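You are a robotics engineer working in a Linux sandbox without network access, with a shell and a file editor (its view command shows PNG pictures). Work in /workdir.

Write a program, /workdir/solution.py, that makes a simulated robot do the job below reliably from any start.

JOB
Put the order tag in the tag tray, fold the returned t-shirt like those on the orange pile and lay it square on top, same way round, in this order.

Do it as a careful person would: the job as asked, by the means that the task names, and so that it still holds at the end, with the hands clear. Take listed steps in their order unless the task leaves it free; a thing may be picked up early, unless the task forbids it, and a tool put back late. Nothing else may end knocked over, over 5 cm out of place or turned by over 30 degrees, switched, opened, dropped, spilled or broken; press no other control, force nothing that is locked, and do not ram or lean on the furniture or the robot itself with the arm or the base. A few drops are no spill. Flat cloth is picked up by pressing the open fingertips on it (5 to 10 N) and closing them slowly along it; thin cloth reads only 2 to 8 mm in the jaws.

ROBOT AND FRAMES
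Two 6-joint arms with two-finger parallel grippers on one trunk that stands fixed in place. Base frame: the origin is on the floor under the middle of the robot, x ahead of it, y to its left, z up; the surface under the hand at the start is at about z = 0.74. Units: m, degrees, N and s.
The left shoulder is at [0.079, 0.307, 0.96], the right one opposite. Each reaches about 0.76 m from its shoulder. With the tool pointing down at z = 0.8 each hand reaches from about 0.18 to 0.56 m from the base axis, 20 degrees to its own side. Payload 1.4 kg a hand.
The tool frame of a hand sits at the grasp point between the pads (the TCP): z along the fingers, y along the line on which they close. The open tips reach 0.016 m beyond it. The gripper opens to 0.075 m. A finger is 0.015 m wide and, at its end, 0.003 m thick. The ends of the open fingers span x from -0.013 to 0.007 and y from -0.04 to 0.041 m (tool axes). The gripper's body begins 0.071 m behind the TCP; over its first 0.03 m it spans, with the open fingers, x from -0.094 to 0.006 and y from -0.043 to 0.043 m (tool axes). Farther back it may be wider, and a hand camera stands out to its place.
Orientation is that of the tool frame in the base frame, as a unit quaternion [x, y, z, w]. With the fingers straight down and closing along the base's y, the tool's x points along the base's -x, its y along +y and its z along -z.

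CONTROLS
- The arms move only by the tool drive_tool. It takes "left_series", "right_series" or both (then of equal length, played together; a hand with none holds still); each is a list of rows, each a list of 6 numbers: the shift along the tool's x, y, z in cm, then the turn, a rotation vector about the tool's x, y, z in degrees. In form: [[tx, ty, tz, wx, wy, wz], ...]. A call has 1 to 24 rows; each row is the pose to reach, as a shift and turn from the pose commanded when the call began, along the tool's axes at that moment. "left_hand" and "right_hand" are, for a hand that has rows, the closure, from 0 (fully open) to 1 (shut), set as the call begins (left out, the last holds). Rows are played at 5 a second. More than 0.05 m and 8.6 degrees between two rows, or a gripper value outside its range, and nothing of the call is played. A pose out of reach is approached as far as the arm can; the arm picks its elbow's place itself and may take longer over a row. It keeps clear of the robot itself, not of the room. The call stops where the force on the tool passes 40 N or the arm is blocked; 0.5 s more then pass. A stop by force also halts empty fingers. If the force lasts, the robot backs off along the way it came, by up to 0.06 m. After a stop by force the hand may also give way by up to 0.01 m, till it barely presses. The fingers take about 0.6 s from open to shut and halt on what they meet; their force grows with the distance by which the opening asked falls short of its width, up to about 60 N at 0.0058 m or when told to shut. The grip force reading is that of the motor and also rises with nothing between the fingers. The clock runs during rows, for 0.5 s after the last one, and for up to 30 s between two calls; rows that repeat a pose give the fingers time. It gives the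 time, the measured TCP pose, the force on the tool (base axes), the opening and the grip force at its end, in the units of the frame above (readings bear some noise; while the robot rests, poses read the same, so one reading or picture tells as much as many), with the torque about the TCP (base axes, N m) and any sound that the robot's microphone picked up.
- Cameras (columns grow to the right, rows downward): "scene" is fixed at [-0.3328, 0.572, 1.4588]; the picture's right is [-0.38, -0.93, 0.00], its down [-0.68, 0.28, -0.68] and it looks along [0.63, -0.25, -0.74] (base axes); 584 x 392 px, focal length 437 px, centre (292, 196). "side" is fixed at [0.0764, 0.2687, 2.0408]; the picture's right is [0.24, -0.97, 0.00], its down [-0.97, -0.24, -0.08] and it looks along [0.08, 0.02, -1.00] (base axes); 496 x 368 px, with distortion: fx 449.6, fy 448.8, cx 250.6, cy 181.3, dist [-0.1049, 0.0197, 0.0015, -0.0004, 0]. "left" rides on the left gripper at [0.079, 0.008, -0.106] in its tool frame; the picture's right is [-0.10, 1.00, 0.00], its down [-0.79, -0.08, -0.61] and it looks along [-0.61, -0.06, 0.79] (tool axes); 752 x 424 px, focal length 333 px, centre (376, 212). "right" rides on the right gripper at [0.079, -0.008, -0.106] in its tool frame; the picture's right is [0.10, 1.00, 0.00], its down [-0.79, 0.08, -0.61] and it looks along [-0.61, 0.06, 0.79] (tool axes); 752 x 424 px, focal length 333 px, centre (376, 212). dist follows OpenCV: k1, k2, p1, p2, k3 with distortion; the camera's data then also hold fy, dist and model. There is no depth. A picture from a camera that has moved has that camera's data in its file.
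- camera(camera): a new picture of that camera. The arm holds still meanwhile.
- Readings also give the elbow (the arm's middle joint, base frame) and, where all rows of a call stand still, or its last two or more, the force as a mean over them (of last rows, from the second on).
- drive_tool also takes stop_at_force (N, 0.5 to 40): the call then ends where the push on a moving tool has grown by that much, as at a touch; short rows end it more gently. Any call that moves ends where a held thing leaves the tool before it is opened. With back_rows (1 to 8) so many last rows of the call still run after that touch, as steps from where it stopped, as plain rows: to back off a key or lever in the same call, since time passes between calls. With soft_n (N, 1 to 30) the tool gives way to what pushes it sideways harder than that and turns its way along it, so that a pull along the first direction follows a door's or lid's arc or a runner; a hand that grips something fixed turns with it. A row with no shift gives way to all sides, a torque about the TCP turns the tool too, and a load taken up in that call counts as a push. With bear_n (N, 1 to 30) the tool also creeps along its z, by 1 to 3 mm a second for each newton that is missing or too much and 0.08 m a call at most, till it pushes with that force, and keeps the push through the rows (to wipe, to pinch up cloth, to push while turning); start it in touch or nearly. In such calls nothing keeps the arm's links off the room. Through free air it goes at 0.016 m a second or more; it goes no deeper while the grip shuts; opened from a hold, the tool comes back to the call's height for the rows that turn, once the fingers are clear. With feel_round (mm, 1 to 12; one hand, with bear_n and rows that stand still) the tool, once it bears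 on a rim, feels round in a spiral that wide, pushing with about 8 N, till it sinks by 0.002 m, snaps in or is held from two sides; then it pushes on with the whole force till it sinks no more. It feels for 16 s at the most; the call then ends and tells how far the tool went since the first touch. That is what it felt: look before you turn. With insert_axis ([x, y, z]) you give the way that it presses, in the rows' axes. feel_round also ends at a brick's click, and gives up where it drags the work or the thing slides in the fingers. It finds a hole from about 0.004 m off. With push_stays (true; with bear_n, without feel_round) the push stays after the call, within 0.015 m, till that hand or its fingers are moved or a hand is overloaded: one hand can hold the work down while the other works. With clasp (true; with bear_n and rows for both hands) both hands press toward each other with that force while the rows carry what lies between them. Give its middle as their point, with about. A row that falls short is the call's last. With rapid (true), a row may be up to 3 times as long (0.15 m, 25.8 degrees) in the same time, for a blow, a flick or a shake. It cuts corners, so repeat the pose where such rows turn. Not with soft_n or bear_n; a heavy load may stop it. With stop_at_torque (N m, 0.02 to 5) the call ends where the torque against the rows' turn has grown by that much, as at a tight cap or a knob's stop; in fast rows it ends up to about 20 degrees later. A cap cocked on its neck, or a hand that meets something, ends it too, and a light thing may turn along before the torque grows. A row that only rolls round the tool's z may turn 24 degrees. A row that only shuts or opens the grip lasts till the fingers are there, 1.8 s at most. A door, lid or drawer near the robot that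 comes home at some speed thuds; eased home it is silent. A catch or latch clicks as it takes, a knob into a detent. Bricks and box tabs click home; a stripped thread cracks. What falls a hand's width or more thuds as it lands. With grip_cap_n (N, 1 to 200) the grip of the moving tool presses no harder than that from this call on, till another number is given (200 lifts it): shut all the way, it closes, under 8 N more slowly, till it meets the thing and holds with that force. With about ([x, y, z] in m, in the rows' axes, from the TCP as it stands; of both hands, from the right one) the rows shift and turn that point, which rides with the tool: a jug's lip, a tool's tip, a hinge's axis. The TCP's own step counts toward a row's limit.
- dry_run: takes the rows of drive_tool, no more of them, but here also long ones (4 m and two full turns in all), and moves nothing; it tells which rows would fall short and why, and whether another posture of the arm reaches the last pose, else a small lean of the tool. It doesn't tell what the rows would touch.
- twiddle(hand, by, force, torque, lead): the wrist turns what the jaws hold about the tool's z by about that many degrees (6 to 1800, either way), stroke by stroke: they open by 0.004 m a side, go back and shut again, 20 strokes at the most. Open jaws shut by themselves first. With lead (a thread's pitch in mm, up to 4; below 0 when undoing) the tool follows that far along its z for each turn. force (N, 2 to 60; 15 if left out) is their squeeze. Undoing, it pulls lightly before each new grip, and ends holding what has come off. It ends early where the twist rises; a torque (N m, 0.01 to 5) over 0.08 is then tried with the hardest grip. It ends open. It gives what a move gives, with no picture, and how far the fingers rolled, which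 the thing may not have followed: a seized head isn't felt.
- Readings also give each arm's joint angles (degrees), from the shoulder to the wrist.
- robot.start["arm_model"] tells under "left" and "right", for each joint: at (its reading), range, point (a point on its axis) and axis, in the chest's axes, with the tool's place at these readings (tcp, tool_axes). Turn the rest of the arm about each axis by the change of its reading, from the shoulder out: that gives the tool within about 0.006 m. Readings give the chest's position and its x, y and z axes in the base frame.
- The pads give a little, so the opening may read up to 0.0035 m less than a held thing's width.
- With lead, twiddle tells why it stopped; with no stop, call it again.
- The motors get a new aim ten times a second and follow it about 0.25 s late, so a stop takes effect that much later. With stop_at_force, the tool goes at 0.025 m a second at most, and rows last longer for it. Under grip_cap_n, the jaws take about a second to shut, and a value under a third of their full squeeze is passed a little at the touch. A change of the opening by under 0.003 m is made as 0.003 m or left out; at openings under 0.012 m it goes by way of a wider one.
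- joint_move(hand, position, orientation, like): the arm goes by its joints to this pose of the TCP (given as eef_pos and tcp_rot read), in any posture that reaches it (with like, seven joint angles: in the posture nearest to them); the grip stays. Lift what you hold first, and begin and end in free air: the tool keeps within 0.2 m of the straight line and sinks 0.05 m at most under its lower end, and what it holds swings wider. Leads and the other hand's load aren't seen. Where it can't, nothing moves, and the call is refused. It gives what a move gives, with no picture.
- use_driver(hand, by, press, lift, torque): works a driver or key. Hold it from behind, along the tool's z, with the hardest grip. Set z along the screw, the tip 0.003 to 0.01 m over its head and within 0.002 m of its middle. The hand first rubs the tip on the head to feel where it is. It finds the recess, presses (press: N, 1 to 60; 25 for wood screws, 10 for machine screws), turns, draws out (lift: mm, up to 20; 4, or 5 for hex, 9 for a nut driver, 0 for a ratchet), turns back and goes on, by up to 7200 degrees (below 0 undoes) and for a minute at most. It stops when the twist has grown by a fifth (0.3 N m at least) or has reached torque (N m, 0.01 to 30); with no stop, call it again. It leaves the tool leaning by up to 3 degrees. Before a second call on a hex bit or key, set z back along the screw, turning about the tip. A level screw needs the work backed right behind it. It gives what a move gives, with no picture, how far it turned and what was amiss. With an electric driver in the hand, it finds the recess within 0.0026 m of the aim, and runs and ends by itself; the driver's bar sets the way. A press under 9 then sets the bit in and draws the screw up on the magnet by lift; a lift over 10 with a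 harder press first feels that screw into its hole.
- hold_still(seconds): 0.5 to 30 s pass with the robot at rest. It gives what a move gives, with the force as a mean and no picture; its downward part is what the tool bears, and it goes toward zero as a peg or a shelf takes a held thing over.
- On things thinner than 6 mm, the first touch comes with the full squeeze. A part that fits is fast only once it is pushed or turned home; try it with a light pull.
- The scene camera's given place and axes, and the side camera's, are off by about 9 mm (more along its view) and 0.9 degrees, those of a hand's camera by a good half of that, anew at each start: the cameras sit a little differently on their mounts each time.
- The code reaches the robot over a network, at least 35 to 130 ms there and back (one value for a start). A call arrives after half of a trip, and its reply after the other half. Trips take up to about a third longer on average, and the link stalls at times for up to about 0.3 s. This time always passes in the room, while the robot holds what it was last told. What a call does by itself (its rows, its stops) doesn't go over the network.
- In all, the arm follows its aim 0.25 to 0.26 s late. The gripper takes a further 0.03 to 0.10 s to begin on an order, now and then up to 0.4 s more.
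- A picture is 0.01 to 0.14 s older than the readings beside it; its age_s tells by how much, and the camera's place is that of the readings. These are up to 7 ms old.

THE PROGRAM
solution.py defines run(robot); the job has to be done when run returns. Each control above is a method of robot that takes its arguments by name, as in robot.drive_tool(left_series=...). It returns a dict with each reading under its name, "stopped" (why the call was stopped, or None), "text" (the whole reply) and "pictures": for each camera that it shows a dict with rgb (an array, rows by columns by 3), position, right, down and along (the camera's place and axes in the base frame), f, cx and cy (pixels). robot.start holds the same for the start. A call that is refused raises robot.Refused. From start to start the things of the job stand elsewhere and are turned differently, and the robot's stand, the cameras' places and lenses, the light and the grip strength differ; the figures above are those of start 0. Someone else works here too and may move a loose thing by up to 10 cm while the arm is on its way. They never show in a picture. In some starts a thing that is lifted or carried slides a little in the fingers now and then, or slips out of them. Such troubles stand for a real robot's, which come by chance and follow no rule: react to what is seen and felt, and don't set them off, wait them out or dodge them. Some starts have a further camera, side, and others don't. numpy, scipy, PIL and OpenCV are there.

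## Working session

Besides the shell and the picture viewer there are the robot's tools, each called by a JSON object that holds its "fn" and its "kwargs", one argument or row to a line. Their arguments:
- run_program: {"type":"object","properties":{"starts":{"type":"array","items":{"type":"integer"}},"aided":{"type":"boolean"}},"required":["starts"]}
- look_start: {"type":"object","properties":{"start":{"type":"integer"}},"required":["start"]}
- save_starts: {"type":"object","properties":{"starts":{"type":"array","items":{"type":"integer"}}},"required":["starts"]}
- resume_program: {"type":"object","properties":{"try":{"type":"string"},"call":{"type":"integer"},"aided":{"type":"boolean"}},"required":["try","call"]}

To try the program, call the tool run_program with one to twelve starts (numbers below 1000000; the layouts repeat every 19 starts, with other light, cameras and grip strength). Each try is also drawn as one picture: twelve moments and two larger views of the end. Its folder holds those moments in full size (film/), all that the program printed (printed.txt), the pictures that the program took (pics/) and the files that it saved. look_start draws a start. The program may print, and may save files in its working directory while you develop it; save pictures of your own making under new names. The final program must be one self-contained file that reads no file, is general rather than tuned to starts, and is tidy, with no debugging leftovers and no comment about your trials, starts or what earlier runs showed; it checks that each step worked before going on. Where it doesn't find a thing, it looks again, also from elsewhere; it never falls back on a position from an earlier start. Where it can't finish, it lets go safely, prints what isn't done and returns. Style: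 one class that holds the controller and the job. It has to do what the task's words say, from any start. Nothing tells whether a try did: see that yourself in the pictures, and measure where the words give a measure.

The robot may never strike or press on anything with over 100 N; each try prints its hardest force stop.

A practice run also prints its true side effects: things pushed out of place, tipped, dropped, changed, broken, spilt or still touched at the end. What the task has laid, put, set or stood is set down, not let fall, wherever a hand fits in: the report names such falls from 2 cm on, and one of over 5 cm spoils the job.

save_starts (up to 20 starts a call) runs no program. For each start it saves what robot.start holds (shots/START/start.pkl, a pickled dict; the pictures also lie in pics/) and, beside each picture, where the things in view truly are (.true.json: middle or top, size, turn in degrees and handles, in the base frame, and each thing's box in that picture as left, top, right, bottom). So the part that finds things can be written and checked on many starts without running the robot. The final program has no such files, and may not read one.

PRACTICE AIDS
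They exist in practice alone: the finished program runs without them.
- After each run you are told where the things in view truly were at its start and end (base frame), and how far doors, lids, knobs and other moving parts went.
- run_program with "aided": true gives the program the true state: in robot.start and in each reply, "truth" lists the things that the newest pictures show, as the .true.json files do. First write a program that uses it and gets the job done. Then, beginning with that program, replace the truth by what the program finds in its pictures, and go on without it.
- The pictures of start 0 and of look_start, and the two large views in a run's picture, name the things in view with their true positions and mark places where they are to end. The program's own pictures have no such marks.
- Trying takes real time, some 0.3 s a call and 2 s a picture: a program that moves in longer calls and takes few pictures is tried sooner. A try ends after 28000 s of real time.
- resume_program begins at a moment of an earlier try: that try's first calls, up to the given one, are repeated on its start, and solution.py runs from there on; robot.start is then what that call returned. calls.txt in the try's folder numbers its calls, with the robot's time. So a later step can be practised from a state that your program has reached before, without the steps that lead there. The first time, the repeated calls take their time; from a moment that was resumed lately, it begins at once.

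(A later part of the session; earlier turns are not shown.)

```bash
cd /workdir && wc -l src/*.py && cat src/a_motion.py
```

```text
   408 src/a_motion.py
   325 src/b_seeing.py
   116 src/c_tag.py
   505 src/d_cloth.py
   124 src/e_fold.py
   284 src/f_pile.py
   120 src/g_job.py
     4 src/i_run.py
     1 src/s14.py
     1 src/s4.py
     6 src/x1.py
    10 src/x10.py
     1 src/x11.py
     5 src/x12.py
    43 src/x13.py
    28 src/x2.py
    16 src/x3.py
    29 src/x4.py
    22 src/x5.py
    20 src/x6.py
     6 src/x7.py
    17 src/x8.py
    19 src/x9.py
   100 src/z_dev.py
  2210 total
"""Put the order tag in its tray, then spread, fold and pile the returned t-shirt."""
import collections
import functools
import itertools

import cv2
import numpy as np
from scipy.spatial.transform import Rotation

# The robot: lengths in m, angles in degrees.
HANDS = ('left', 'right')
SIDES = {'left': 1, 'right': -1}
BASE = {'left': np.array([0.06, 0.3, 0.96]), 'right': np.array([0.06, -0.3, 0.96])}
TOOL_DOWN = np.diag([-1.0, 1.0, -1.0])
UP = np.array([0.0, 0.0, 1.0])
WRIST = np.array([-0.044, 0.0, -0.1663])
JOINT_LOW = np.array([-134.0, -84.0, 38.0, -84.0, -84.0, -113.0])
JOINT_HIGH = np.array([134.0, 114.0, 170.0, 84.0, 84.0, 113.0])
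FINGER_TIP = 0.015
FULL_OPENING = 0.075
# Balls (x, y, z, radius in the tool frame) round the gripper's rail, camera and wrist.
TOOL_BALLS = np.array([[-0.044, 0.0, -0.105, 0.045], [-0.044, 0.065, -0.1, 0.032], [-0.044, -0.065, -0.1, 0.032],
                       [0.083, 0.0, -0.113, 0.03], [-0.044, 0.0, -0.166, 0.05]])
# Balls round the forearm, the wrist and the tool, each in its own frame, which the other arm has to keep out of.
ARM_BALLS = (np.array([[-0.012, 0.0, -0.012, 0.064], [0.008, 0.0, 0.047, 0.081], [0.116, 0.0, 0.06, 0.042],
                       [0.185, 0.0, 0.064, 0.043], [0.243, 0.0, 0.06, 0.052]]),
             np.array([[0.065, 0.0, -0.067, 0.04]]),
             np.array([[-0.04, 0.0, -0.15, 0.036], [-0.077, 0.053, -0.066, 0.02], [-0.077, -0.053, -0.066, 0.02],
                       [-0.04, 0.0, -0.09, 0.035], [0.084, 0.0, -0.12, 0.024], [0.0, 0.0, -0.012, 0.04]]))
# Corners of the shut fingers' end, and of the fingers where they are widest, in the tool frame.
FINGER_END = np.array([[x, y, 0.016] for x in (-0.013, 0.007) for y in (-0.003, 0.003)])
FINGER_BODY = np.array([[x, y, -0.055] for x in (-0.08, 0.007) for y in (-0.034, 0.034)])
# Boxes are (x, y, turn, length, width, bottom, top).
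MOUNTING_PLATE = (0.052, 0.0, 0.0, 0.225, 0.83, 0.8, 0.912)
MAST = (-0.05, 0.0, 0.0, 0.22, 0.14, 0.0, 2.0)
ROBOT_PARTS = [MOUNTING_PLATE, MAST, *((*base[:2], 0.0, 0.13, 0.13, 0.84, 1.02) for base in BASE.values())]

# The things of the job: length, width, height.
TABLE_Z = 0.74
SIZES = {'tray': (0.15, 0.14, 0.035), 'tag': (0.062, 0.04, 0.018), 'pile': (0.212, 0.182, 0.058)}
CORNER_RADIUS = {'tray': 0.01, 'tag': 0.002, 'pile': 0.02}
PILE_FOOT = np.array([0.229, 0.189])
PILE_GYRATION = 0.068  # how far from its middle the table's friction acts on it
PILE_SUN = (-0.052, 0.0, 0.0)  # the print on the top shirt; the collar is towards x
SUN_RAYS = 10
PILE_RIM = PILE_FOOT / 2 * np.array([(x, y) for x in (-1, -0.5, 0, 0.5, 1) for y in (-1, -0.5, 0, 0.5, 1)
                                     if 1 in (abs(x), abs(y))])

# Half the outline of the spread t-shirt: along it from the hem, and across it from its middle line.
HALF_SHIRT = np.array([[0.0, 0.157], [0.25, 0.157], [0.248, 0.2], [0.338, 0.234], [0.385, 0.125], [0.432, 0.052]])
SHIRT = np.vstack([HALF_SHIRT, [[0.423, 0.0]], HALF_SHIRT[::-1] * [1, -1]])
BODY = np.array([[0.0, 0.155], [0.36, 0.155], [0.42, 0.07], [0.42, -0.07], [0.36, -0.155], [0.0, -0.155]])
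SHIRT_SUN = np.array([0.258, 0.0])
HEAP_AREA = 0.065
# Lays that a hold is from the one for folding, by what the left and right hands have and whether the back faces the robot.
LAYS_LEFT = {('hem', 'hem', True): 0.0, ('sleeve', 'sleeve', False): 1.0,
             ('sleeve', 'sleeve', True): 2.2, ('hem', 'hem', False): 2.5}
FOLD_AT = 0.0915  # from the middle line to the folded sides
COLLAR_END = np.array([[0.405, FOLD_AT], [0.432, 0.052], [0.423, 0.0], [0.432, -0.052], [0.405, -FOLD_AT]])
STRIP = np.vstack([[0.0, FOLD_AT], COLLAR_END, [0.0, -FOLD_AT]])
PACKET = (0.22, 2 * FOLD_AT, 0.022)  # the folded t-shirt's length, width and height
HALF_FOLD_RUN = 0.4

CELL = 0.0025
PINCH_REACH = 0.63
HIGH_REACH = 0.7
HANG_HEIGHT = 0.53
ARMS_GAP = 0.015
MOST_LAYS = 16
MOST_TRIES = 5
MOST_PUSHES = 24
PUSH_FRICTION = 0.35
PUSH_COST = 0.005  # what a push has to gain to be worth it
SLIDE_PRESS = 20  # N

# What a pixel shows.
OTHER, TABLE, TRAY, CLOTH, TAG, PRINT = range(6)
COLOUR = {'tray': TRAY, 'tag': TAG, 'pile': CLOTH}


class ShirtFolder:
    """Two-armed controller and the job that it does."""

    def __init__(self, robot):
        self.robot = robot
        self.reading = robot.start
        self.command = {hand: self.read_pose(hand) for hand in HANDS}
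        self.holding = dict.fromkeys(HANDS, False)
        self.fixed_cameras = [name for name in robot.start['pictures'] if name not in HANDS]
        # Per camera: its turn and shift on the mount, then the offsets of its arm's joints.
        self.errors = {name: np.zeros(12) for name in (*HANDS, *self.fixed_cameras)}
        self.places = {}
        self.sizes = dict(SIZES)
        self.sun = np.array(PILE_SUN)  # the place of the topmost print, in the pile's frame
        self.homes = {}  # where the things stood that have been moved aside
        self.push_slack = {}  # per side of the pile, how much of a push's stroke is lost
        self.table = None
        self.fixtures = ROBOT_PARTS
        self.chance = np.random.default_rng(0)

    # ------------------------------------------------------------------ geometry

    @staticmethod
    def turn(axis, angle):
        """Rotation matrix about the x, y or z axis (0, 1 or 2)."""
        cos, sin = np.cos(np.radians(angle)), np.sin(np.radians(angle))
        i, j = (axis + 1) % 3, (axis + 2) % 3
        matrix = np.eye(3)
        matrix[i, i], matrix[i, j], matrix[j, i], matrix[j, j] = cos, -sin, sin, cos
        return matrix

    @staticmethod
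    def direction(angle):
        return np.array([np.cos(np.radians(angle)), np.sin(np.radians(angle))])

    @staticmethod
    def bearing(vector):
        return np.degrees(np.arctan2(vector[1], vector[0]))

    @staticmethod
    def wrap(angle, period=360):
        return (angle + period / 2) % period - period / 2

    @staticmethod
    def point(xy, height):
        """The point at a height above the table."""
        return np.array([xy[0], xy[1], TABLE_Z + height])

    @staticmethod
    def between(first, second, share):
        """The pose a share of the way from one pose to another."""
        turn = Rotation.from_matrix(first[1].T @ second[1]).as_rotvec()
        return first[0] + share * (second[0] - first[0]), first[1] @ Rotation.from_rotvec(share * turn).as_matrix()

    @staticmethod
    def angle_between(first, second):
        return np.degrees(np.arccos(np.clip((np.trace(first.T @ second) - 1) / 2, -1, 1)))

    def to_base(self, place, local):
        """Points of the frame at place (x, y, turn), in the base frame."""
        return np.asarray(local) @ self.turn(2, place[2])[:2, :2].T + np.asarray(place[:2])

    def to_local(self, place, points):
        return (np.asarray(points)[..., :2] - np.asarray(place[:2])) @ self.turn(2, place[2])[:2, :2]

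    def place_in(self, place, local):
        """A place given in the frame at another place, in the base frame."""
        return np.r_[self.to_base(place, local[:2]), place[2] + local[2]]

    def outside(self, box, points):
        """How far points lie outside a box's footprint; negative within it."""
        excess = np.abs(self.to_local(box, points)) - np.array(box[3:5]) / 2
        return np.linalg.norm(np.maximum(excess, 0), axis=-1) + np.minimum(excess.max(axis=-1), 0)

    def box_of(self, thing):
        length, width, height = self.sizes[thing]
        return (*self.places[thing], length, width, TABLE_Z, TABLE_Z + height)

    def obstacles(self, things=('tray', 'pile')):
        return [self.box_of(thing) for thing in things if thing in self.places]

    # ---------------------------------------------------------------- kinematics

    def attitude(self, heading, tilt=0.0):
        """Fingers down, tilted towards a heading and closing level, across it."""
        return self.turn(2, heading) @ self.turn(1, -tilt) @ TOOL_DOWN

    def azimuth(self, hand, position):
        return self.bearing(np.asarray(position[:2]) - BASE[hand][:2])

    @staticmethod
    def radius(hand, positions):
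        return np.linalg.norm(np.asarray(positions)[..., :2] - BASE[hand][:2], axis=-1)

    def joints_for(self, hand, position, axes):
        """The six joint angles of a pose; beyond the arm's length, those of the stretched arm."""
        wrist = position + axes @ WRIST - BASE[hand]
        swing = self.bearing(wrist)
        local = self.turn(2, -swing) @ axes @ TOOL_DOWN
        pitch = np.arctan2(local[0, 2], local[2, 2])
        out = np.hypot(wrist[0], wrist[1]) - 0.02 + 0.074 * np.sin(pitch)
        up = wrist[2] + 0.074 * np.cos(pitch)
        upper, fore = 0.264, np.hypot(0.245, 0.06)
        cosine = min(1.0, max(-1.0, (out ** 2 + up ** 2 - upper ** 2 - fore ** 2) / (2 * upper * fore)))
        bend = np.arccos(cosine)
        shoulder = np.arctan2(out, up) - np.arctan2(fore * np.sin(bend), upper + fore * cosine)
        elbow = bend + np.arctan2(0.06, 0.245)
        return np.array([swing, *np.degrees([shoulder, elbow, pitch + np.pi - shoulder - elbow,
                                             -np.arcsin(np.clip(local[1, 2], -1, 1)),
                                             np.arctan2(local[1, 0], local[1, 1])])])

    def chain(self, hand, joints):
        """The poses of the forearm, the wrist and the tool at these joint angles."""
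        axes = self.turn(2, joints[0])
        shoulder = BASE[hand] + 0.02 * axes[:, 0]
        axes = axes @ self.turn(1, joints[1])
        forearm = shoulder + 0.264 * axes[:, 2], axes @ self.turn(1, joints[2] - 90)
        wrist = forearm[0] + forearm[1] @ [0.245, 0.0, 0.06], forearm[1] @ self.turn(1, joints[3] - 90)
        axes = wrist[1] @ self.turn(0, joints[4]) @ self.turn(2, joints[5]) @ TOOL_DOWN
        return forearm, wrist, (wrist[0] - 0.074 * wrist[1][:, 2] - axes @ WRIST, axes)

    def offset(self, hand, pose, sign):
        """A pose as read turned into the true one (sign 1), or back (sign -1)."""
        return self.chain(hand, self.joints_for(hand, *pose) + sign * self.errors[hand][6:])[2]

    def read_pose(self, hand):
        return (np.array(self.reading[hand + '_eef_pos'], float),
                Rotation.from_quat(self.reading[hand + '_tcp_rot']).as_matrix())

    def actual(self, hand):
        return self.offset(hand, self.read_pose(hand), 1)

    def aimed(self, hand):
        return self.offset(hand, self.command[hand], 1)

    def within_joints(self, hand, position, axes):
        joints = self.joints_for(hand, position, axes) - self.errors[hand][6:]
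        return (joints > JOINT_LOW).all() and (joints < JOINT_HIGH).all()

    def reaches(self, hand, position, axes, things=('tray', 'pile')):
        """Whether the arm can take a pose with its gripper's body clear of the room."""
        if not self.within_joints(hand, position, axes):
            return False
        centres, radii = position + TOOL_BALLS[:, :3] @ axes.T, TOOL_BALLS[:, 3]
        if (centres[:, 2] - radii).min() < TABLE_Z + 0.008:
            return False
        for box in self.fixtures + self.obstacles(things):
            rise = np.maximum(0, np.maximum(centres[:, 2] - box[6], box[5] - centres[:, 2]))
            if (rise < radii + 0.005).any() and (
                    np.hypot(np.maximum(self.outside(box, centres), 0), rise) < radii + 0.005).any():
                return False
        return True

    def lean(self, hand, position, axes):
        """The pose with these axes leaned in the arm's plane as little as it needs, or None."""
        position = np.asarray(position, float)
        plane = self.turn(2, self.azimuth(hand, position))
        for angle in itertools.chain([0], *((step, -step) for step in range(2, 42, 2)), range(42, 126, 2)):
            leaned = plane @ self.turn(1, -angle) @ plane.T @ axes
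            if self.reaches(hand, position, leaned):
                return position, leaned
        return None

    def stance(self, hand, position, roll=0.0, tilt=0.0):
        """The most upright pose at a position, rolled away from the arm's plane, or None."""
        return self.lean(hand, position,
                         self.attitude(self.azimuth(hand, position), tilt) @ self.turn(2, -roll))

    def level_stance(self, hand, position, headings, most_tilt=38):
        """The first pose with level fingertips, at one of the headings, that also has room above."""
        for heading in headings:
            for tilt in sorted(range(-38, most_tilt + 1, 2), key=abs):
                axes = self.attitude(heading, tilt)
                if all(self.reaches(hand, position + rise * UP, axes) for rise in (-0.004, 0.04)):
                    return position, axes
        return None

    def balls(self, hand, pose):
        links = self.chain(hand, self.joints_for(hand, *pose))
        return np.vstack([np.c_[position + balls[:, :3] @ axes.T, balls[:, 3]]
                          for (position, axes), balls in zip(links, ARM_BALLS)])

    def arms_gap(self, poses):
        """The room between the two arms at these poses."""
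        left, right = (self.balls(hand, poses[hand]) for hand in HANDS)
        return (np.linalg.norm(left[:, None, :3] - right[:, :3], axis=2) - left[:, None, 3] - right[:, 3]).min()

    def least_gap(self, ways):
        """The least room between the arms while they follow their waypoints; one with a single one stays there."""
        count = max(map(len, ways.values()))
        ways = {hand: way + way[-1:] * (count - len(way)) for hand, way in ways.items()}
        return min(self.arms_gap({hand: self.between(way[leg], way[leg + 1], share) for hand, way in ways.items()})
                   for leg in range(count - 1) for share in (0.25, 0.5, 0.75, 1.0))

    # -------------------------------------------------------------------- motion

    def call(self, control, **arguments):
        reply = getattr(self.robot, control)(**arguments)
        if 'left_eef_pos' in reply:
            self.reading = reply
        return reply

    def rows_through(self, ways, speed):
        """Poses, a fifth of a second apart, that lead the hands through their waypoints together."""
        now = {hand: self.aimed(hand) for hand in ways}
        rows = {hand: [now[hand]] for hand in ways}
        stride, swing = speed / 5, 8.2 * max(1.0, speed / 0.24)

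        def steps(first, second, slack):
            return int(np.ceil(max(1e-6, *(max(np.linalg.norm(second[hand][0] - first[hand][0]) / (slack * stride),
                                               self.angle_between(first[hand][1], second[hand][1]) / swing)
                                           for hand in ways))))

        for waypoints in zip(*ways.values()):
            if any(pose is None for pose in waypoints):
                raise RuntimeError('a place is out of reach')
            goal = dict(zip(ways, waypoints))
            count = steps(now, goal, 1.0)
            for step in range(1, count + 1):
                last = {hand: rows[hand][-1] for hand in ways}
                poses = {hand: self.between(now[hand], goal[hand], step / count) for hand in ways}
                if step < count:
                    poses = {hand: self.lean(hand, *pose) or pose for hand, pose in poses.items()}
                parts = steps(last, poses, 1.001)
                for hand in ways:
                    rows[hand] += [self.between(last[hand], poses[hand], (part + 1) / parts) for part in range(parts)]
            now = goal
        return {hand: poses[1:] for hand, poses in rows.items()}

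    def move(self, ways, speed=0.235, opening=None, lag=0.035, **options):
        """Lead hands through waypoints; whether they got to the end."""
        rows = self.rows_through(ways, speed)
        if speed > 0.24:
            options['rapid'] = True
        for start in range(0, len(next(iter(rows.values()))), 24):
            arguments = dict(options)
            for hand, poses in rows.items():
                position, axes = self.command[hand]
                poses = [self.offset(hand, pose, -1) for pose in poses[start:start + 24]]
                arguments[hand + '_series'] = [
                    [*(100 * axes.T @ (spot - position)).tolist(),
                     *Rotation.from_matrix(axes.T @ turned).as_rotvec(degrees=True).tolist()] for spot, turned in poses]
                if opening is not None:
                    arguments[hand + '_hand'] = 1 - opening / FULL_OPENING
                self.command[hand] = poses[-1]
            stopped = self.call('drive_tool', **arguments)['stopped']
            if not all([self.keep_track(hand, stopped, 'bear_n' in options, lag) for hand in rows]):
                return False
        return True

    def keep_track(self, hand, stopped, bearing, lag):
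        """Square the remembered command with the readings; False if the call fell short."""
        command, read = self.command[hand], self.read_pose(hand)
        if bearing and not stopped:
            way = command[1][:, 2]
            self.command[hand] = command[0] + way * (way @ (read[0] - command[0]) + 0.005), command[1]
        elif stopped or np.linalg.norm(command[0] - read[0]) > lag or self.angle_between(command[1], read[1]) > 290 * lag:
            self.command[hand] = read
            return False
        elif not self.holding[hand] and read[0][2] > TABLE_Z + 0.05:
            self.command[hand] = self.between(command, read, 0.2)
        return True

    def set_jaws(self, hands, opening, **options):
        return self.move({hand: [self.aimed(hand)] for hand in hands}, opening=opening, **options)

    def way_over(self, hand, goal, height):
        """Waypoints to a pose: up to a height, round the shoulder and down."""
        start = self.aimed(hand)
        ends = [self.lean(hand, np.array([*pose[0][:2], max(pose[0][2], TABLE_Z + height)]), pose[1]) or pose
                for pose in (start, goal)]
        first, last = (self.joints_for(hand, *pose) for pose in ends)
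        way = [ends[0]]
        for share in (0.25, 0.5, 0.75):
            position, axes = self.chain(hand, first + share * (last - first))[2]
            position[2] = max(position[2], TABLE_Z + height)
            way.append(self.lean(hand, position, axes) or (position, axes))
        return [pose for pose, before in zip(way + [ends[1], goal], [start] + way + [ends[1]])
                if pose is goal or np.linalg.norm(pose[0] - before[0]) > 0.002
                or self.angle_between(pose[1], before[1]) > 1]

    def gap_on_way(self, hand, way, still):
        """The least room that a hand's way leaves to the other arm, which stays at a pose."""
        return self.least_gap({hand: [self.aimed(hand), *way], self.other(hand): [still]})

    def travel(self, hand, goal, height=0.13, opening=None, speed=0.4, make_way=True):
        """Take an empty hand to a pose, moving the other one aside if it is in the way."""
        if goal is None:
            raise RuntimeError('a place is out of reach')
        other = self.other(hand)
        for _ in range(2):
            way = self.way_over(hand, goal, height)
            if make_way and self.gap_on_way(hand, way, self.aimed(other)) < 0.04:
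                self.move({other: self.way_over(other, self.rest_pose(other), 0.2)}, speed)
            if self.move({hand: way}, speed, opening):
                return
        raise RuntimeError('an arm is held up on its way')

    def raise_hands(self, hands, rise):
        poses = {hand: self.aimed(hand) for hand in hands}
        return self.move({hand: [self.lean(hand, position + rise * UP, axes) or (position + rise * UP, axes)]
                          for hand, (position, axes) in poses.items()})

    def part_arms(self):
        """Swing the arms away from each other till they have room."""
        for _ in range(4):
            poses = {hand: self.aimed(hand) for hand in HANDS}
            if self.arms_gap(poses) > 0.05:
                return
            self.move({hand: [self.chain(hand, self.joints_for(hand, *poses[hand]) + [swing, 0, 0, 0, 0, 0])[2]]
                       for hand, swing in zip(HANDS, (5, -5))}, 0.15)

    @staticmethod
    def other(hand):
        return HANDS[hand == 'left']

    def raised(self, hand, azimuth, radius, height, roll=0.0, tilt=0.0):
        """A pose in the air, given round the shoulder."""
        return self.stance(hand, self.point(BASE[hand][:2] + radius * self.direction(azimuth), height), roll, tilt)

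    def rest_pose(self, hand):
        return self.raised(hand, 45 if hand == 'left' else -45, 0.24, 0.3)

    def rest(self, hands=HANDS):
        self.part_arms()
        for hand in sorted(hands, key=lambda hand: -self.gap_on_way(
                hand, self.way_over(hand, self.rest_pose(hand), 0.2), self.aimed(self.other(hand)))):
            self.travel(hand, self.rest_pose(hand), 0.2)
```

```bash
cd /workdir && cat src/b_seeing.py
```

```text
    # -------------------------------------------------------------------- seeing

    @staticmethod
    def classify(rgb):
        """What each pixel shows, going by its hue against the table's, and its redness."""
        image = cv2.GaussianBlur(rgb.astype(np.float32), (0, 0), 1.0) + 4
        red, blue = np.log(image[..., 0] / image[..., 1]), np.log(image[..., 2] / image[..., 1])
        teal = (red < -0.14) & (np.abs(blue) < 0.15) & (image[..., 1] > 50)
        table_red, table_blue, table_green = (
            [np.median(channel[teal]) for channel in (red, blue, image[..., 1])] if teal.sum() > 500
            else (-0.23, -0.02, 110))
        red, blue = red - table_red - 0.23, blue - table_blue - 0.02
        labels = np.full(red.shape, OTHER, np.uint8)
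        labels[(red < -0.125) & (np.abs(blue) < 0.2) & (image[..., 1] > 30)] = TABLE
        labels[(blue > 0.15) & (red < 0)] = TRAY
        labels[(red > 0.09) & (blue < -0.1)] = CLOTH
        bright = image[..., 1] > 1.08 * table_green
        labels[(red > 0) & (red < 0.24) & (blue < -0.1) & bright] = PRINT
        labels[(blue < -0.33) & (red > -0.15) & (red < 0.16) & (image[..., 1] > 0.85 * table_green)] = TAG
        return labels, red

    def shoot(self, camera):
        """A new picture with what is needed to place its camera."""
        picture = self.call('camera', camera=camera)['pictures'][camera]
        labels, red = self.classify(picture['rgb'])
        return {'camera': camera, 'labels': labels, 'red': red, 'rgb': picture['rgb'],
                'focal': np.array([picture['f'], picture.get('fy') or picture['f']]),
                'centre': np.array([picture['cx'], picture['cy']]), 'dist': picture.get('dist'),
                'position': np.array(picture['position']),
                'axes': np.array([picture['right'], picture['down'], picture['along']]),
                'tool': self.read_pose(camera) if camera in HANDS else None}

    def eye(self, view, errors=None):
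        """The true position and axes of a picture's camera."""
        errors = self.errors[view['camera']] if errors is None else errors
        turn = Rotation.from_rotvec(errors[:3], degrees=True).as_matrix()
        if view['tool'] is None:
            return view['position'] + errors[3:6], view['axes'] @ turn.T
        read, read_axes = view['tool']
        position, axes = self.chain(view['camera'], self.joints_for(view['camera'], read, read_axes) + errors[6:])[2]
        return (position + axes @ (read_axes.T @ (view['position'] - read) + errors[3:6]),
                view['axes'] @ (axes @ turn @ read_axes.T).T)

    def pixels_of(self, view, points):
        """Where points appear in a picture; far outside it if they lie behind the camera."""
        position, axes = self.eye(view)
        local = (np.asarray(points) - position) @ axes.T
        flat = local[..., :2] / np.maximum(local[..., 2:], 1e-3)
        if view['dist'] is not None:
            k1, k2, p1, p2, k3 = view['dist']
            x, y = flat[..., 0], flat[..., 1]
            square = np.minimum(x * x + y * y, 1.5)
            gain = 1 + square * (k1 + square * (k2 + square * k3))
            flat = np.stack([x * gain + 2 * p1 * x * y + p2 * (square + 2 * x * x),
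                             y * gain + p1 * (square + 2 * y * y) + 2 * p2 * x * y], -1)
        return np.clip(flat * view['focal'] + view['centre'], -5000, 5000)

    @staticmethod
    def rays_of(view, pixels):
        """Pixels as undistorted rays in the camera's axes."""
        flat = (np.asarray(pixels, float).reshape(-1, 2) - view['centre']) / view['focal']
        if view['dist'] is not None and len(flat):
            flat = cv2.undistortPoints(flat[:, None], np.eye(3), np.array(view['dist'], float))[:, 0]
        return np.c_[flat, np.ones(len(flat))]

    def on_plane(self, view, rays, height):
        """Where rays meet the level plane at a height above the table."""
        position, axes = self.eye(view)
        rays = rays @ axes
        return position[:2] + rays[:, :2] * (TABLE_Z + height - position[2]) / np.minimum(rays[:, 2:], -0.02)

    def sample(self, view, image, grid, height, border=0):
        """An image of a view, read at a grid of places in a level plane."""
        pixels = self.pixels_of(view, np.dstack([grid, np.full(grid.shape[:2], TABLE_Z + height)])).astype(np.float32)
        mode = cv2.INTER_NEAREST if image.dtype == np.uint8 else cv2.INTER_LINEAR
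        return cv2.remap(image, pixels, None, mode, borderValue=border)

    @staticmethod
    def grid(low, high, step):
        return np.dstack(np.meshgrid(np.arange(low[0], high[0], step), np.arange(low[1], high[1], step), indexing='ij'))

    @staticmethod
    def morph(mask, operation, size):
        kernel = cv2.getStructuringElement(cv2.MORPH_ELLIPSE, (size, size))
        return cv2.morphologyEx(mask.astype(np.uint8), operation, kernel) > 0

    @staticmethod
    def outlines(mask):
        contours = cv2.findContours(mask.astype(np.uint8), cv2.RETR_EXTERNAL, cv2.CHAIN_APPROX_NONE)[0]
        return [contour[:, 0] for contour in contours]

    @staticmethod
    def thinned(points, count):
        return points[::max(1, int(np.ceil(len(points) / count)))]

    def solid(self, thing, place):
        """Points round the foot and the top of a thing that stands at a place."""
        (length, width, height), radius = self.sizes[thing], CORNER_RADIUS[thing]
        rim = self.direction(np.arange(15, 360, 30)).T
        rim = self.to_base(place, np.sign(rim) * (np.array([length, width]) / 2 - radius) + 1.035 * radius * rim)
        return np.vstack([np.c_[rim, np.full(len(rim), TABLE_Z + rise)] for rise in (0, height)])

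    def blobs(self, view, thing):
        """Patches of a thing's colour on the table: their middles, areas and edges against the table."""
        labels = view['labels']
        mask = (labels == CLOTH) | (labels == PRINT) if thing == 'pile' else labels == COLOUR[thing]
        backdrop = (labels == TABLE) | ((labels == TRAY) & (thing == 'tag'))
        backdrop = self.morph(self.morph(backdrop, cv2.MORPH_OPEN, 3), cv2.MORPH_DILATE, 9)
        backdrop[:3], backdrop[-3:], backdrop[:, :3], backdrop[:, -3:] = False, False, False, False
        found = []
        for outline in self.outlines(self.morph(mask, cv2.MORPH_CLOSE, 5)):
            edge = outline[backdrop[outline[:, 1], outline[:, 0]]]
            if len(edge) < max(15, 0.25 * len(outline)):
                continue
            plan = self.on_plane(view, self.rays_of(view, outline), self.sizes[thing][2] / 2)
            middle = (plan.min(axis=0) + plan.max(axis=0)) / 2
            area = cv2.contourArea(cv2.convexHull(plan.astype(np.float32))) / np.prod(self.sizes[thing][:2])
            if self.outside(self.table, middle) < 0.02 and 0.25 < area < 4:
                found.append({'middle': middle, 'whole': len(edge) / len(outline), 'plan': plan,
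                              'rays': self.rays_of(view, self.thinned(edge, 50)),
                              'sun': self.sun_in(view, outline, self.sizes[thing][2]) if thing == 'pile' else None})
        return found

    def sun_in(self, view, outline, height):
        """The ray to the print's disc, if it shows whole within an outline."""
        for patch in self.outlines(self.morph(view['labels'] == PRINT, cv2.MORPH_OPEN, 3)):
            if len(patch) < 12 or cv2.pointPolygonTest(outline, patch.mean(axis=0), False) < 0:
                continue
            rays = self.rays_of(view, patch)
            plan = self.on_plane(view, rays, height).astype(np.float32)
            area, radius = cv2.contourArea(plan), cv2.minEnclosingCircle(plan * 1000)[1] / 1000
            if 0.02 < radius < 0.034 and area > 0.66 * np.pi * radius ** 2:
                return rays.mean(axis=0)
        return None

    def read_print(self, views, guess, height):
        """The place and turn of the print on a folded shirt, both being roughly known; or None."""
        disc, found = self.grid((-0.07, -0.07), (0.07, 0.07), 0.0015), []
        ring = np.abs(np.linalg.norm(disc, axis=-1) - 0.051) < 0.019
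        for view in views:
            rim = guess[:2] + 0.06 * self.direction(np.arange(0, 360, 30)).T
            outline = self.pixels_of(view, [self.point(spot, height) for spot in rim]).astype(np.float32)
            ray = self.sun_in(view, outline, height) if view['tool'] else None
            if ray is not None:
                sun = (*self.on_plane(view, ray[None], height)[0], guess[2])
                rays = disc[ring & (self.sample(view, view['labels'], self.to_base(sun, disc), height) == PRINT)]
                phase = np.exp(1j * SUN_RAYS * np.arctan2(rays[:, 1], rays[:, 0])).sum() / max(len(rays), 400)
                if abs(phase) > 0.4:
                    found.append([*sun[:2], guess[2] + np.degrees(np.angle(-phase)) / SUN_RAYS])
        return np.median(found, axis=0) if found else None

    def shape_misfit(self, view, eye, thing, place, blob):
        """How many pixels a patch's edge, and the print in it, lie from where a thing at a place has them."""
        local = (self.solid(thing, place) - eye[0]) @ eye[1].T
        flat = local[:, :2] / np.maximum(local[:, 2:], 0.02)
        hull = flat[cv2.convexHull(flat.astype(np.float32), returnPoints=False)[:, 0]]
        normals = (np.roll(hull, -1, axis=0) - hull) @ [[0, -1], [1, 0]]
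        normals /= np.linalg.norm(normals, axis=1, keepdims=True) + 1e-12
        misses = (blob['rays'][:, :2] @ normals.T - (hull * normals).sum(axis=1)).max(axis=1) * view['focal'][0] + 0.5
        if blob['sun'] is None:
            return misses
        sun = eye[1] @ (self.point(self.to_base(place, self.sun[:2]), self.sizes[thing][2]) - eye[0])
        return np.r_[misses, np.tile((blob['sun'][:2] - sun[:2] / max(sun[2], 0.02)) * view['focal'], 20)]

    def table_rim(self, view):
        """Rays along the borders of the table's colour that no thing of the job makes."""
        labels = view['labels']
        keep = ~self.morph(self.morph((labels == TRAY) | (labels == TAG) | (view['red'] > 0.3), cv2.MORPH_OPEN, 3),
                           cv2.MORPH_DILATE, 15)
        keep[:4], keep[-4:], keep[:, :4], keep[:, -4:] = False, False, False, False
        rim = [outline for outline in self.outlines(self.morph(labels == TABLE, cv2.MORPH_OPEN, 5)) if len(outline) > 150]
        rim = np.vstack(rim + [np.zeros((0, 2), int)])
        rays = self.rays_of(view, rim[keep[rim[:, 1], rim[:, 0]]])
        return self.thinned(rays[np.abs(self.rim_misfit(view, self.eye(view), self.table, rays)) < 30], 150)

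    def rim_misfit(self, view, eye, table, rays):
        """How many pixels the rays pass from the nearest edge of the table."""
        corners = self.to_base(table, np.array([[1, 1], [1, -1], [-1, -1], [-1, 1]]) * np.array(table[3:5]) / 2)
        corners = (np.c_[corners, np.full(4, TABLE_Z)] - eye[0]) @ eye[1].T
        lines = np.cross(corners, np.roll(corners, -1, axis=0))
        misses = rays @ (lines / np.linalg.norm(lines[:, :2], axis=1, keepdims=True)).T * view['focal'][0] + 0.5
        return misses[np.arange(len(rays)), np.abs(misses).argmin(axis=1)]

    @staticmethod
    def adjust(start, spread, terms, scales):
        """Robust least squares. Terms are (indices, function of those values, weight); spread is the prior's."""
        values = np.array(start, float)
        for scale in scales:
            normal, slope = np.diag(spread ** -2.0), (values - start) / spread ** 2
            for indices, misfit, weight in terms:
                residual = misfit(values[indices])
                nudges = np.diag(1e-3 * spread[indices])
                jacobian = np.stack([(misfit(values[indices] + nudge) - residual) / nudge.sum() for nudge in nudges], 1)
                jacobian[np.abs(jacobian * spread[indices]).max(axis=1) > 1000] = 0
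                weights = weight / (1 + (residual / scale) ** 2) ** 2
                normal[np.ix_(indices, indices)] += jacobian.T @ (weights[:, None] * jacobian)
                slope[indices] += jacobian.T @ (weights * residual)
            values -= np.linalg.solve(normal, slope)
        return values

    def find_table(self, views):
        """The rectangle that holds the most of the table's colour and the least else."""
        grid = self.grid((-0.6, -1.3), (1.4, 1.3), 0.01)
        seen = np.array([self.sample(view, view['labels'], grid, 0, 255) for view in views])
        score = np.clip((seen == TABLE).sum(axis=0) - 0.6 * (seen == OTHER).sum(axis=0), -1, 1)
        points, score = grid[score != 0], score[score != 0]
        best = (0, None)
        for turn in np.arange(-45.0, 45.0):
            cells = np.round(self.to_local((0, 0, turn), points) * 100).astype(int) + 200
            limits = np.array([[0, 400], [0, 400]])
            for axis in (0, 1, 0, 1):
                within = (cells[:, 1 - axis] >= limits[1 - axis, 0]) & (cells[:, 1 - axis] <= limits[1 - axis, 1])
                gains = score[within] if limits.max() < 400 else np.maximum(score[within], 0) - 0.1
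                total = np.cumsum(np.bincount(cells[within, axis], gains, 400))
                end = (total - np.minimum.accumulate(total)).argmax()
                limits[axis] = end - total[end::-1].argmin() + 1, end
            gain = total[end] - total[:end + 1].min()
            if gain > best[0]:
                best = gain, (*self.to_base((0, 0, turn), limits.mean(axis=1) / 100 - 2), turn,
                              *(np.diff(limits)[:, 0] + 1) / 100)
        if best[0] < 1000:
            raise RuntimeError('the table is not to be seen')
        self.table = np.array(best[1])

    def wall(self):
        """A box for the wall at the table's right end, with a margin for the forearm."""
        turn = self.table[2] + 90 * (self.table[4] > self.table[3])
        left = self.direction(turn) * np.sign(self.direction(turn)[1])
        return (*(self.table[:2] - (max(self.table[3:]) / 2 + 0.47) * left), turn, 1.0, 4.0, 0.0, 3.0)

    def sightings(self, views, thing, near, within=0.09):
        """For each view that shows it, the patch of a thing that is near a place."""
        found = []
        for view in views:
            blobs = [blob for blob in self.blobs(view, thing) if np.linalg.norm(blob['middle'] - near[:2]) < within]
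            if blobs:
                found.append((view, max(blobs, key=lambda blob: len(blob['plan']))))
        return found

    def locate(self, views, thing, tolerance=1.5):
        """Find a thing where its shape best explains the pictures; whether it was found."""
        middles = []
        for blob in sorted((blob for view in views for blob in self.blobs(view, thing)), key=lambda blob: -blob['whole']):
            if all(np.linalg.norm(blob['middle'] - middle) > 0.07 for middle in middles):
                middles.append(blob['middle'])
        best = (15, None)
        for middle in middles[:4]:
            terms = [(np.arange(3), lambda place, view=view, eye=self.eye(view), blob=blob:
                      self.shape_misfit(view, eye, thing, place, blob), 1.0)
                     for view, blob in self.sightings(views, thing, middle)]
            for turn in range(0, 360 if thing == 'pile' else 180, 45):
                place = self.adjust([*middle, turn], np.array([0.05, 0.05, 60]), terms,
                                    np.geomspace(40, 2 * tolerance, 9))
                support = sum((1 / (1 + (misfit(place) / tolerance) ** 2)).sum() for _, misfit, _ in terms)
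                if support > best[0]:
                    best = support, place
        if best[1] is not None:
            self.places[thing] = best[1]
        return best[1] is not None

    def calibrate(self, views):
        """Fit the joints' offsets, the cameras' mounts, the table and the things to all pictures at once."""
        names = [*self.errors, *self.places, 'table']
        blocks = [*(np.zeros(12) for _ in self.errors), *self.places.values(), self.table]
        spreads = ([[0.5] * 3 + [0.005] * 3 + [2.0] * 6 if name in HANDS else [0.9] * 3 + [0.01] * 3 + [1.0] * 6
                    for name in self.errors] + [[0.04, 0.04, 20]] * len(self.places) + [[0.04, 0.04, 4, 0.06, 0.06]])
        index = dict(zip(names, np.split(np.arange(sum(map(len, blocks))), np.cumsum([len(b) for b in blocks]))))
        terms = []
        for view in views:
            rays = self.table_rim(view)
            if len(rays):
                terms.append((np.r_[index[view['camera']], index['table']], lambda values, view=view, rays=rays:
                              self.rim_misfit(view, self.eye(view, values[:12]), values[12:], rays), 0.03))
        for thing, place in self.places.items():
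            for view, blob in self.sightings(views, thing, place):
                terms.append((np.r_[index[view['camera']], index[thing]],
                              lambda values, view=view, thing=thing, blob=blob: self.shape_misfit(
                                  view, self.eye(view, values[:12]), thing, values[12:], blob),
                              0.03 if thing == 'pile' else 0.08))
        values = self.adjust(np.concatenate(blocks), np.concatenate(spreads), terms, np.geomspace(40, 2.5, 14))
        self.errors = {name: values[index[name]] for name in self.errors}
        self.places = {thing: values[index[thing]] for thing in self.places}
        self.table = values[index['table']]

    def lookout(self, hand, target, swing=0.0, distance=0.3, height=0.3, roll=0.0):
        """A pose from which a hand's camera sees a place on the table past the fingers."""
        limits = (-62, 115) if hand == 'left' else (-115, 62)
        azimuth, far = np.clip(self.azimuth(hand, target) + swing, *limits), self.radius(hand, target)
        for radius in np.arange(np.clip(far - distance, 0.17, 0.4), 0.16, -0.03):
            tilt = self.bearing((height, far - radius)) - self.bearing((height, distance))
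            pose = self.raised(hand, azimuth, radius, height, roll, max(tilt, 0))
            if pose:
                return pose
        return self.rest_pose(hand)

    def peek(self, hand, pose):
        self.travel(hand, pose, 0.18, opening=0.0)
        return self.shoot(hand)

    def survey(self):
        """Look all round, find the table, the tray, the tag and the pile, and calibrate on them."""
        self.move({hand: [self.rest_pose(hand)] for hand in HANDS}, opening=0.0)
        views = [self.shoot(camera) for camera in (*self.fixed_cameras, *HANDS)]
        for hand, side in zip(HANDS, (1, -1)):
            views += [self.peek(hand, self.raised(hand, side * azimuth, 0.2, 0.3)) for azimuth in (70, 5, -45)]
            self.rest([hand])
        self.find_table(views)
        self.fixtures = [*ROBOT_PARTS, self.wall()]
        for thing in SIZES:
            self.locate(views, thing, 8)
        for hand in HANDS:
            targets = sorted([place[:2] for place in self.places.values()] + [np.array(self.table[:2])],
                             key=lambda target: self.azimuth(hand, target))
            for target, roll in zip(targets, itertools.cycle((35, -35))):
                if self.radius(hand, target) < 0.85:
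                    views.append(self.peek(hand, self.lookout(hand, target, -roll / 2, 0.08, 0.19, roll)))
                    views.append(self.peek(hand, self.lookout(hand, target, roll / 4, 0.25, 0.36, -roll / 2)))
            self.rest([hand])
        for tolerance in (8, 2):
            for thing in SIZES:
                self.locate(views, thing, tolerance)
            self.calibrate(views)
        self.fixtures = [*ROBOT_PARTS, self.wall()]
        return views
```

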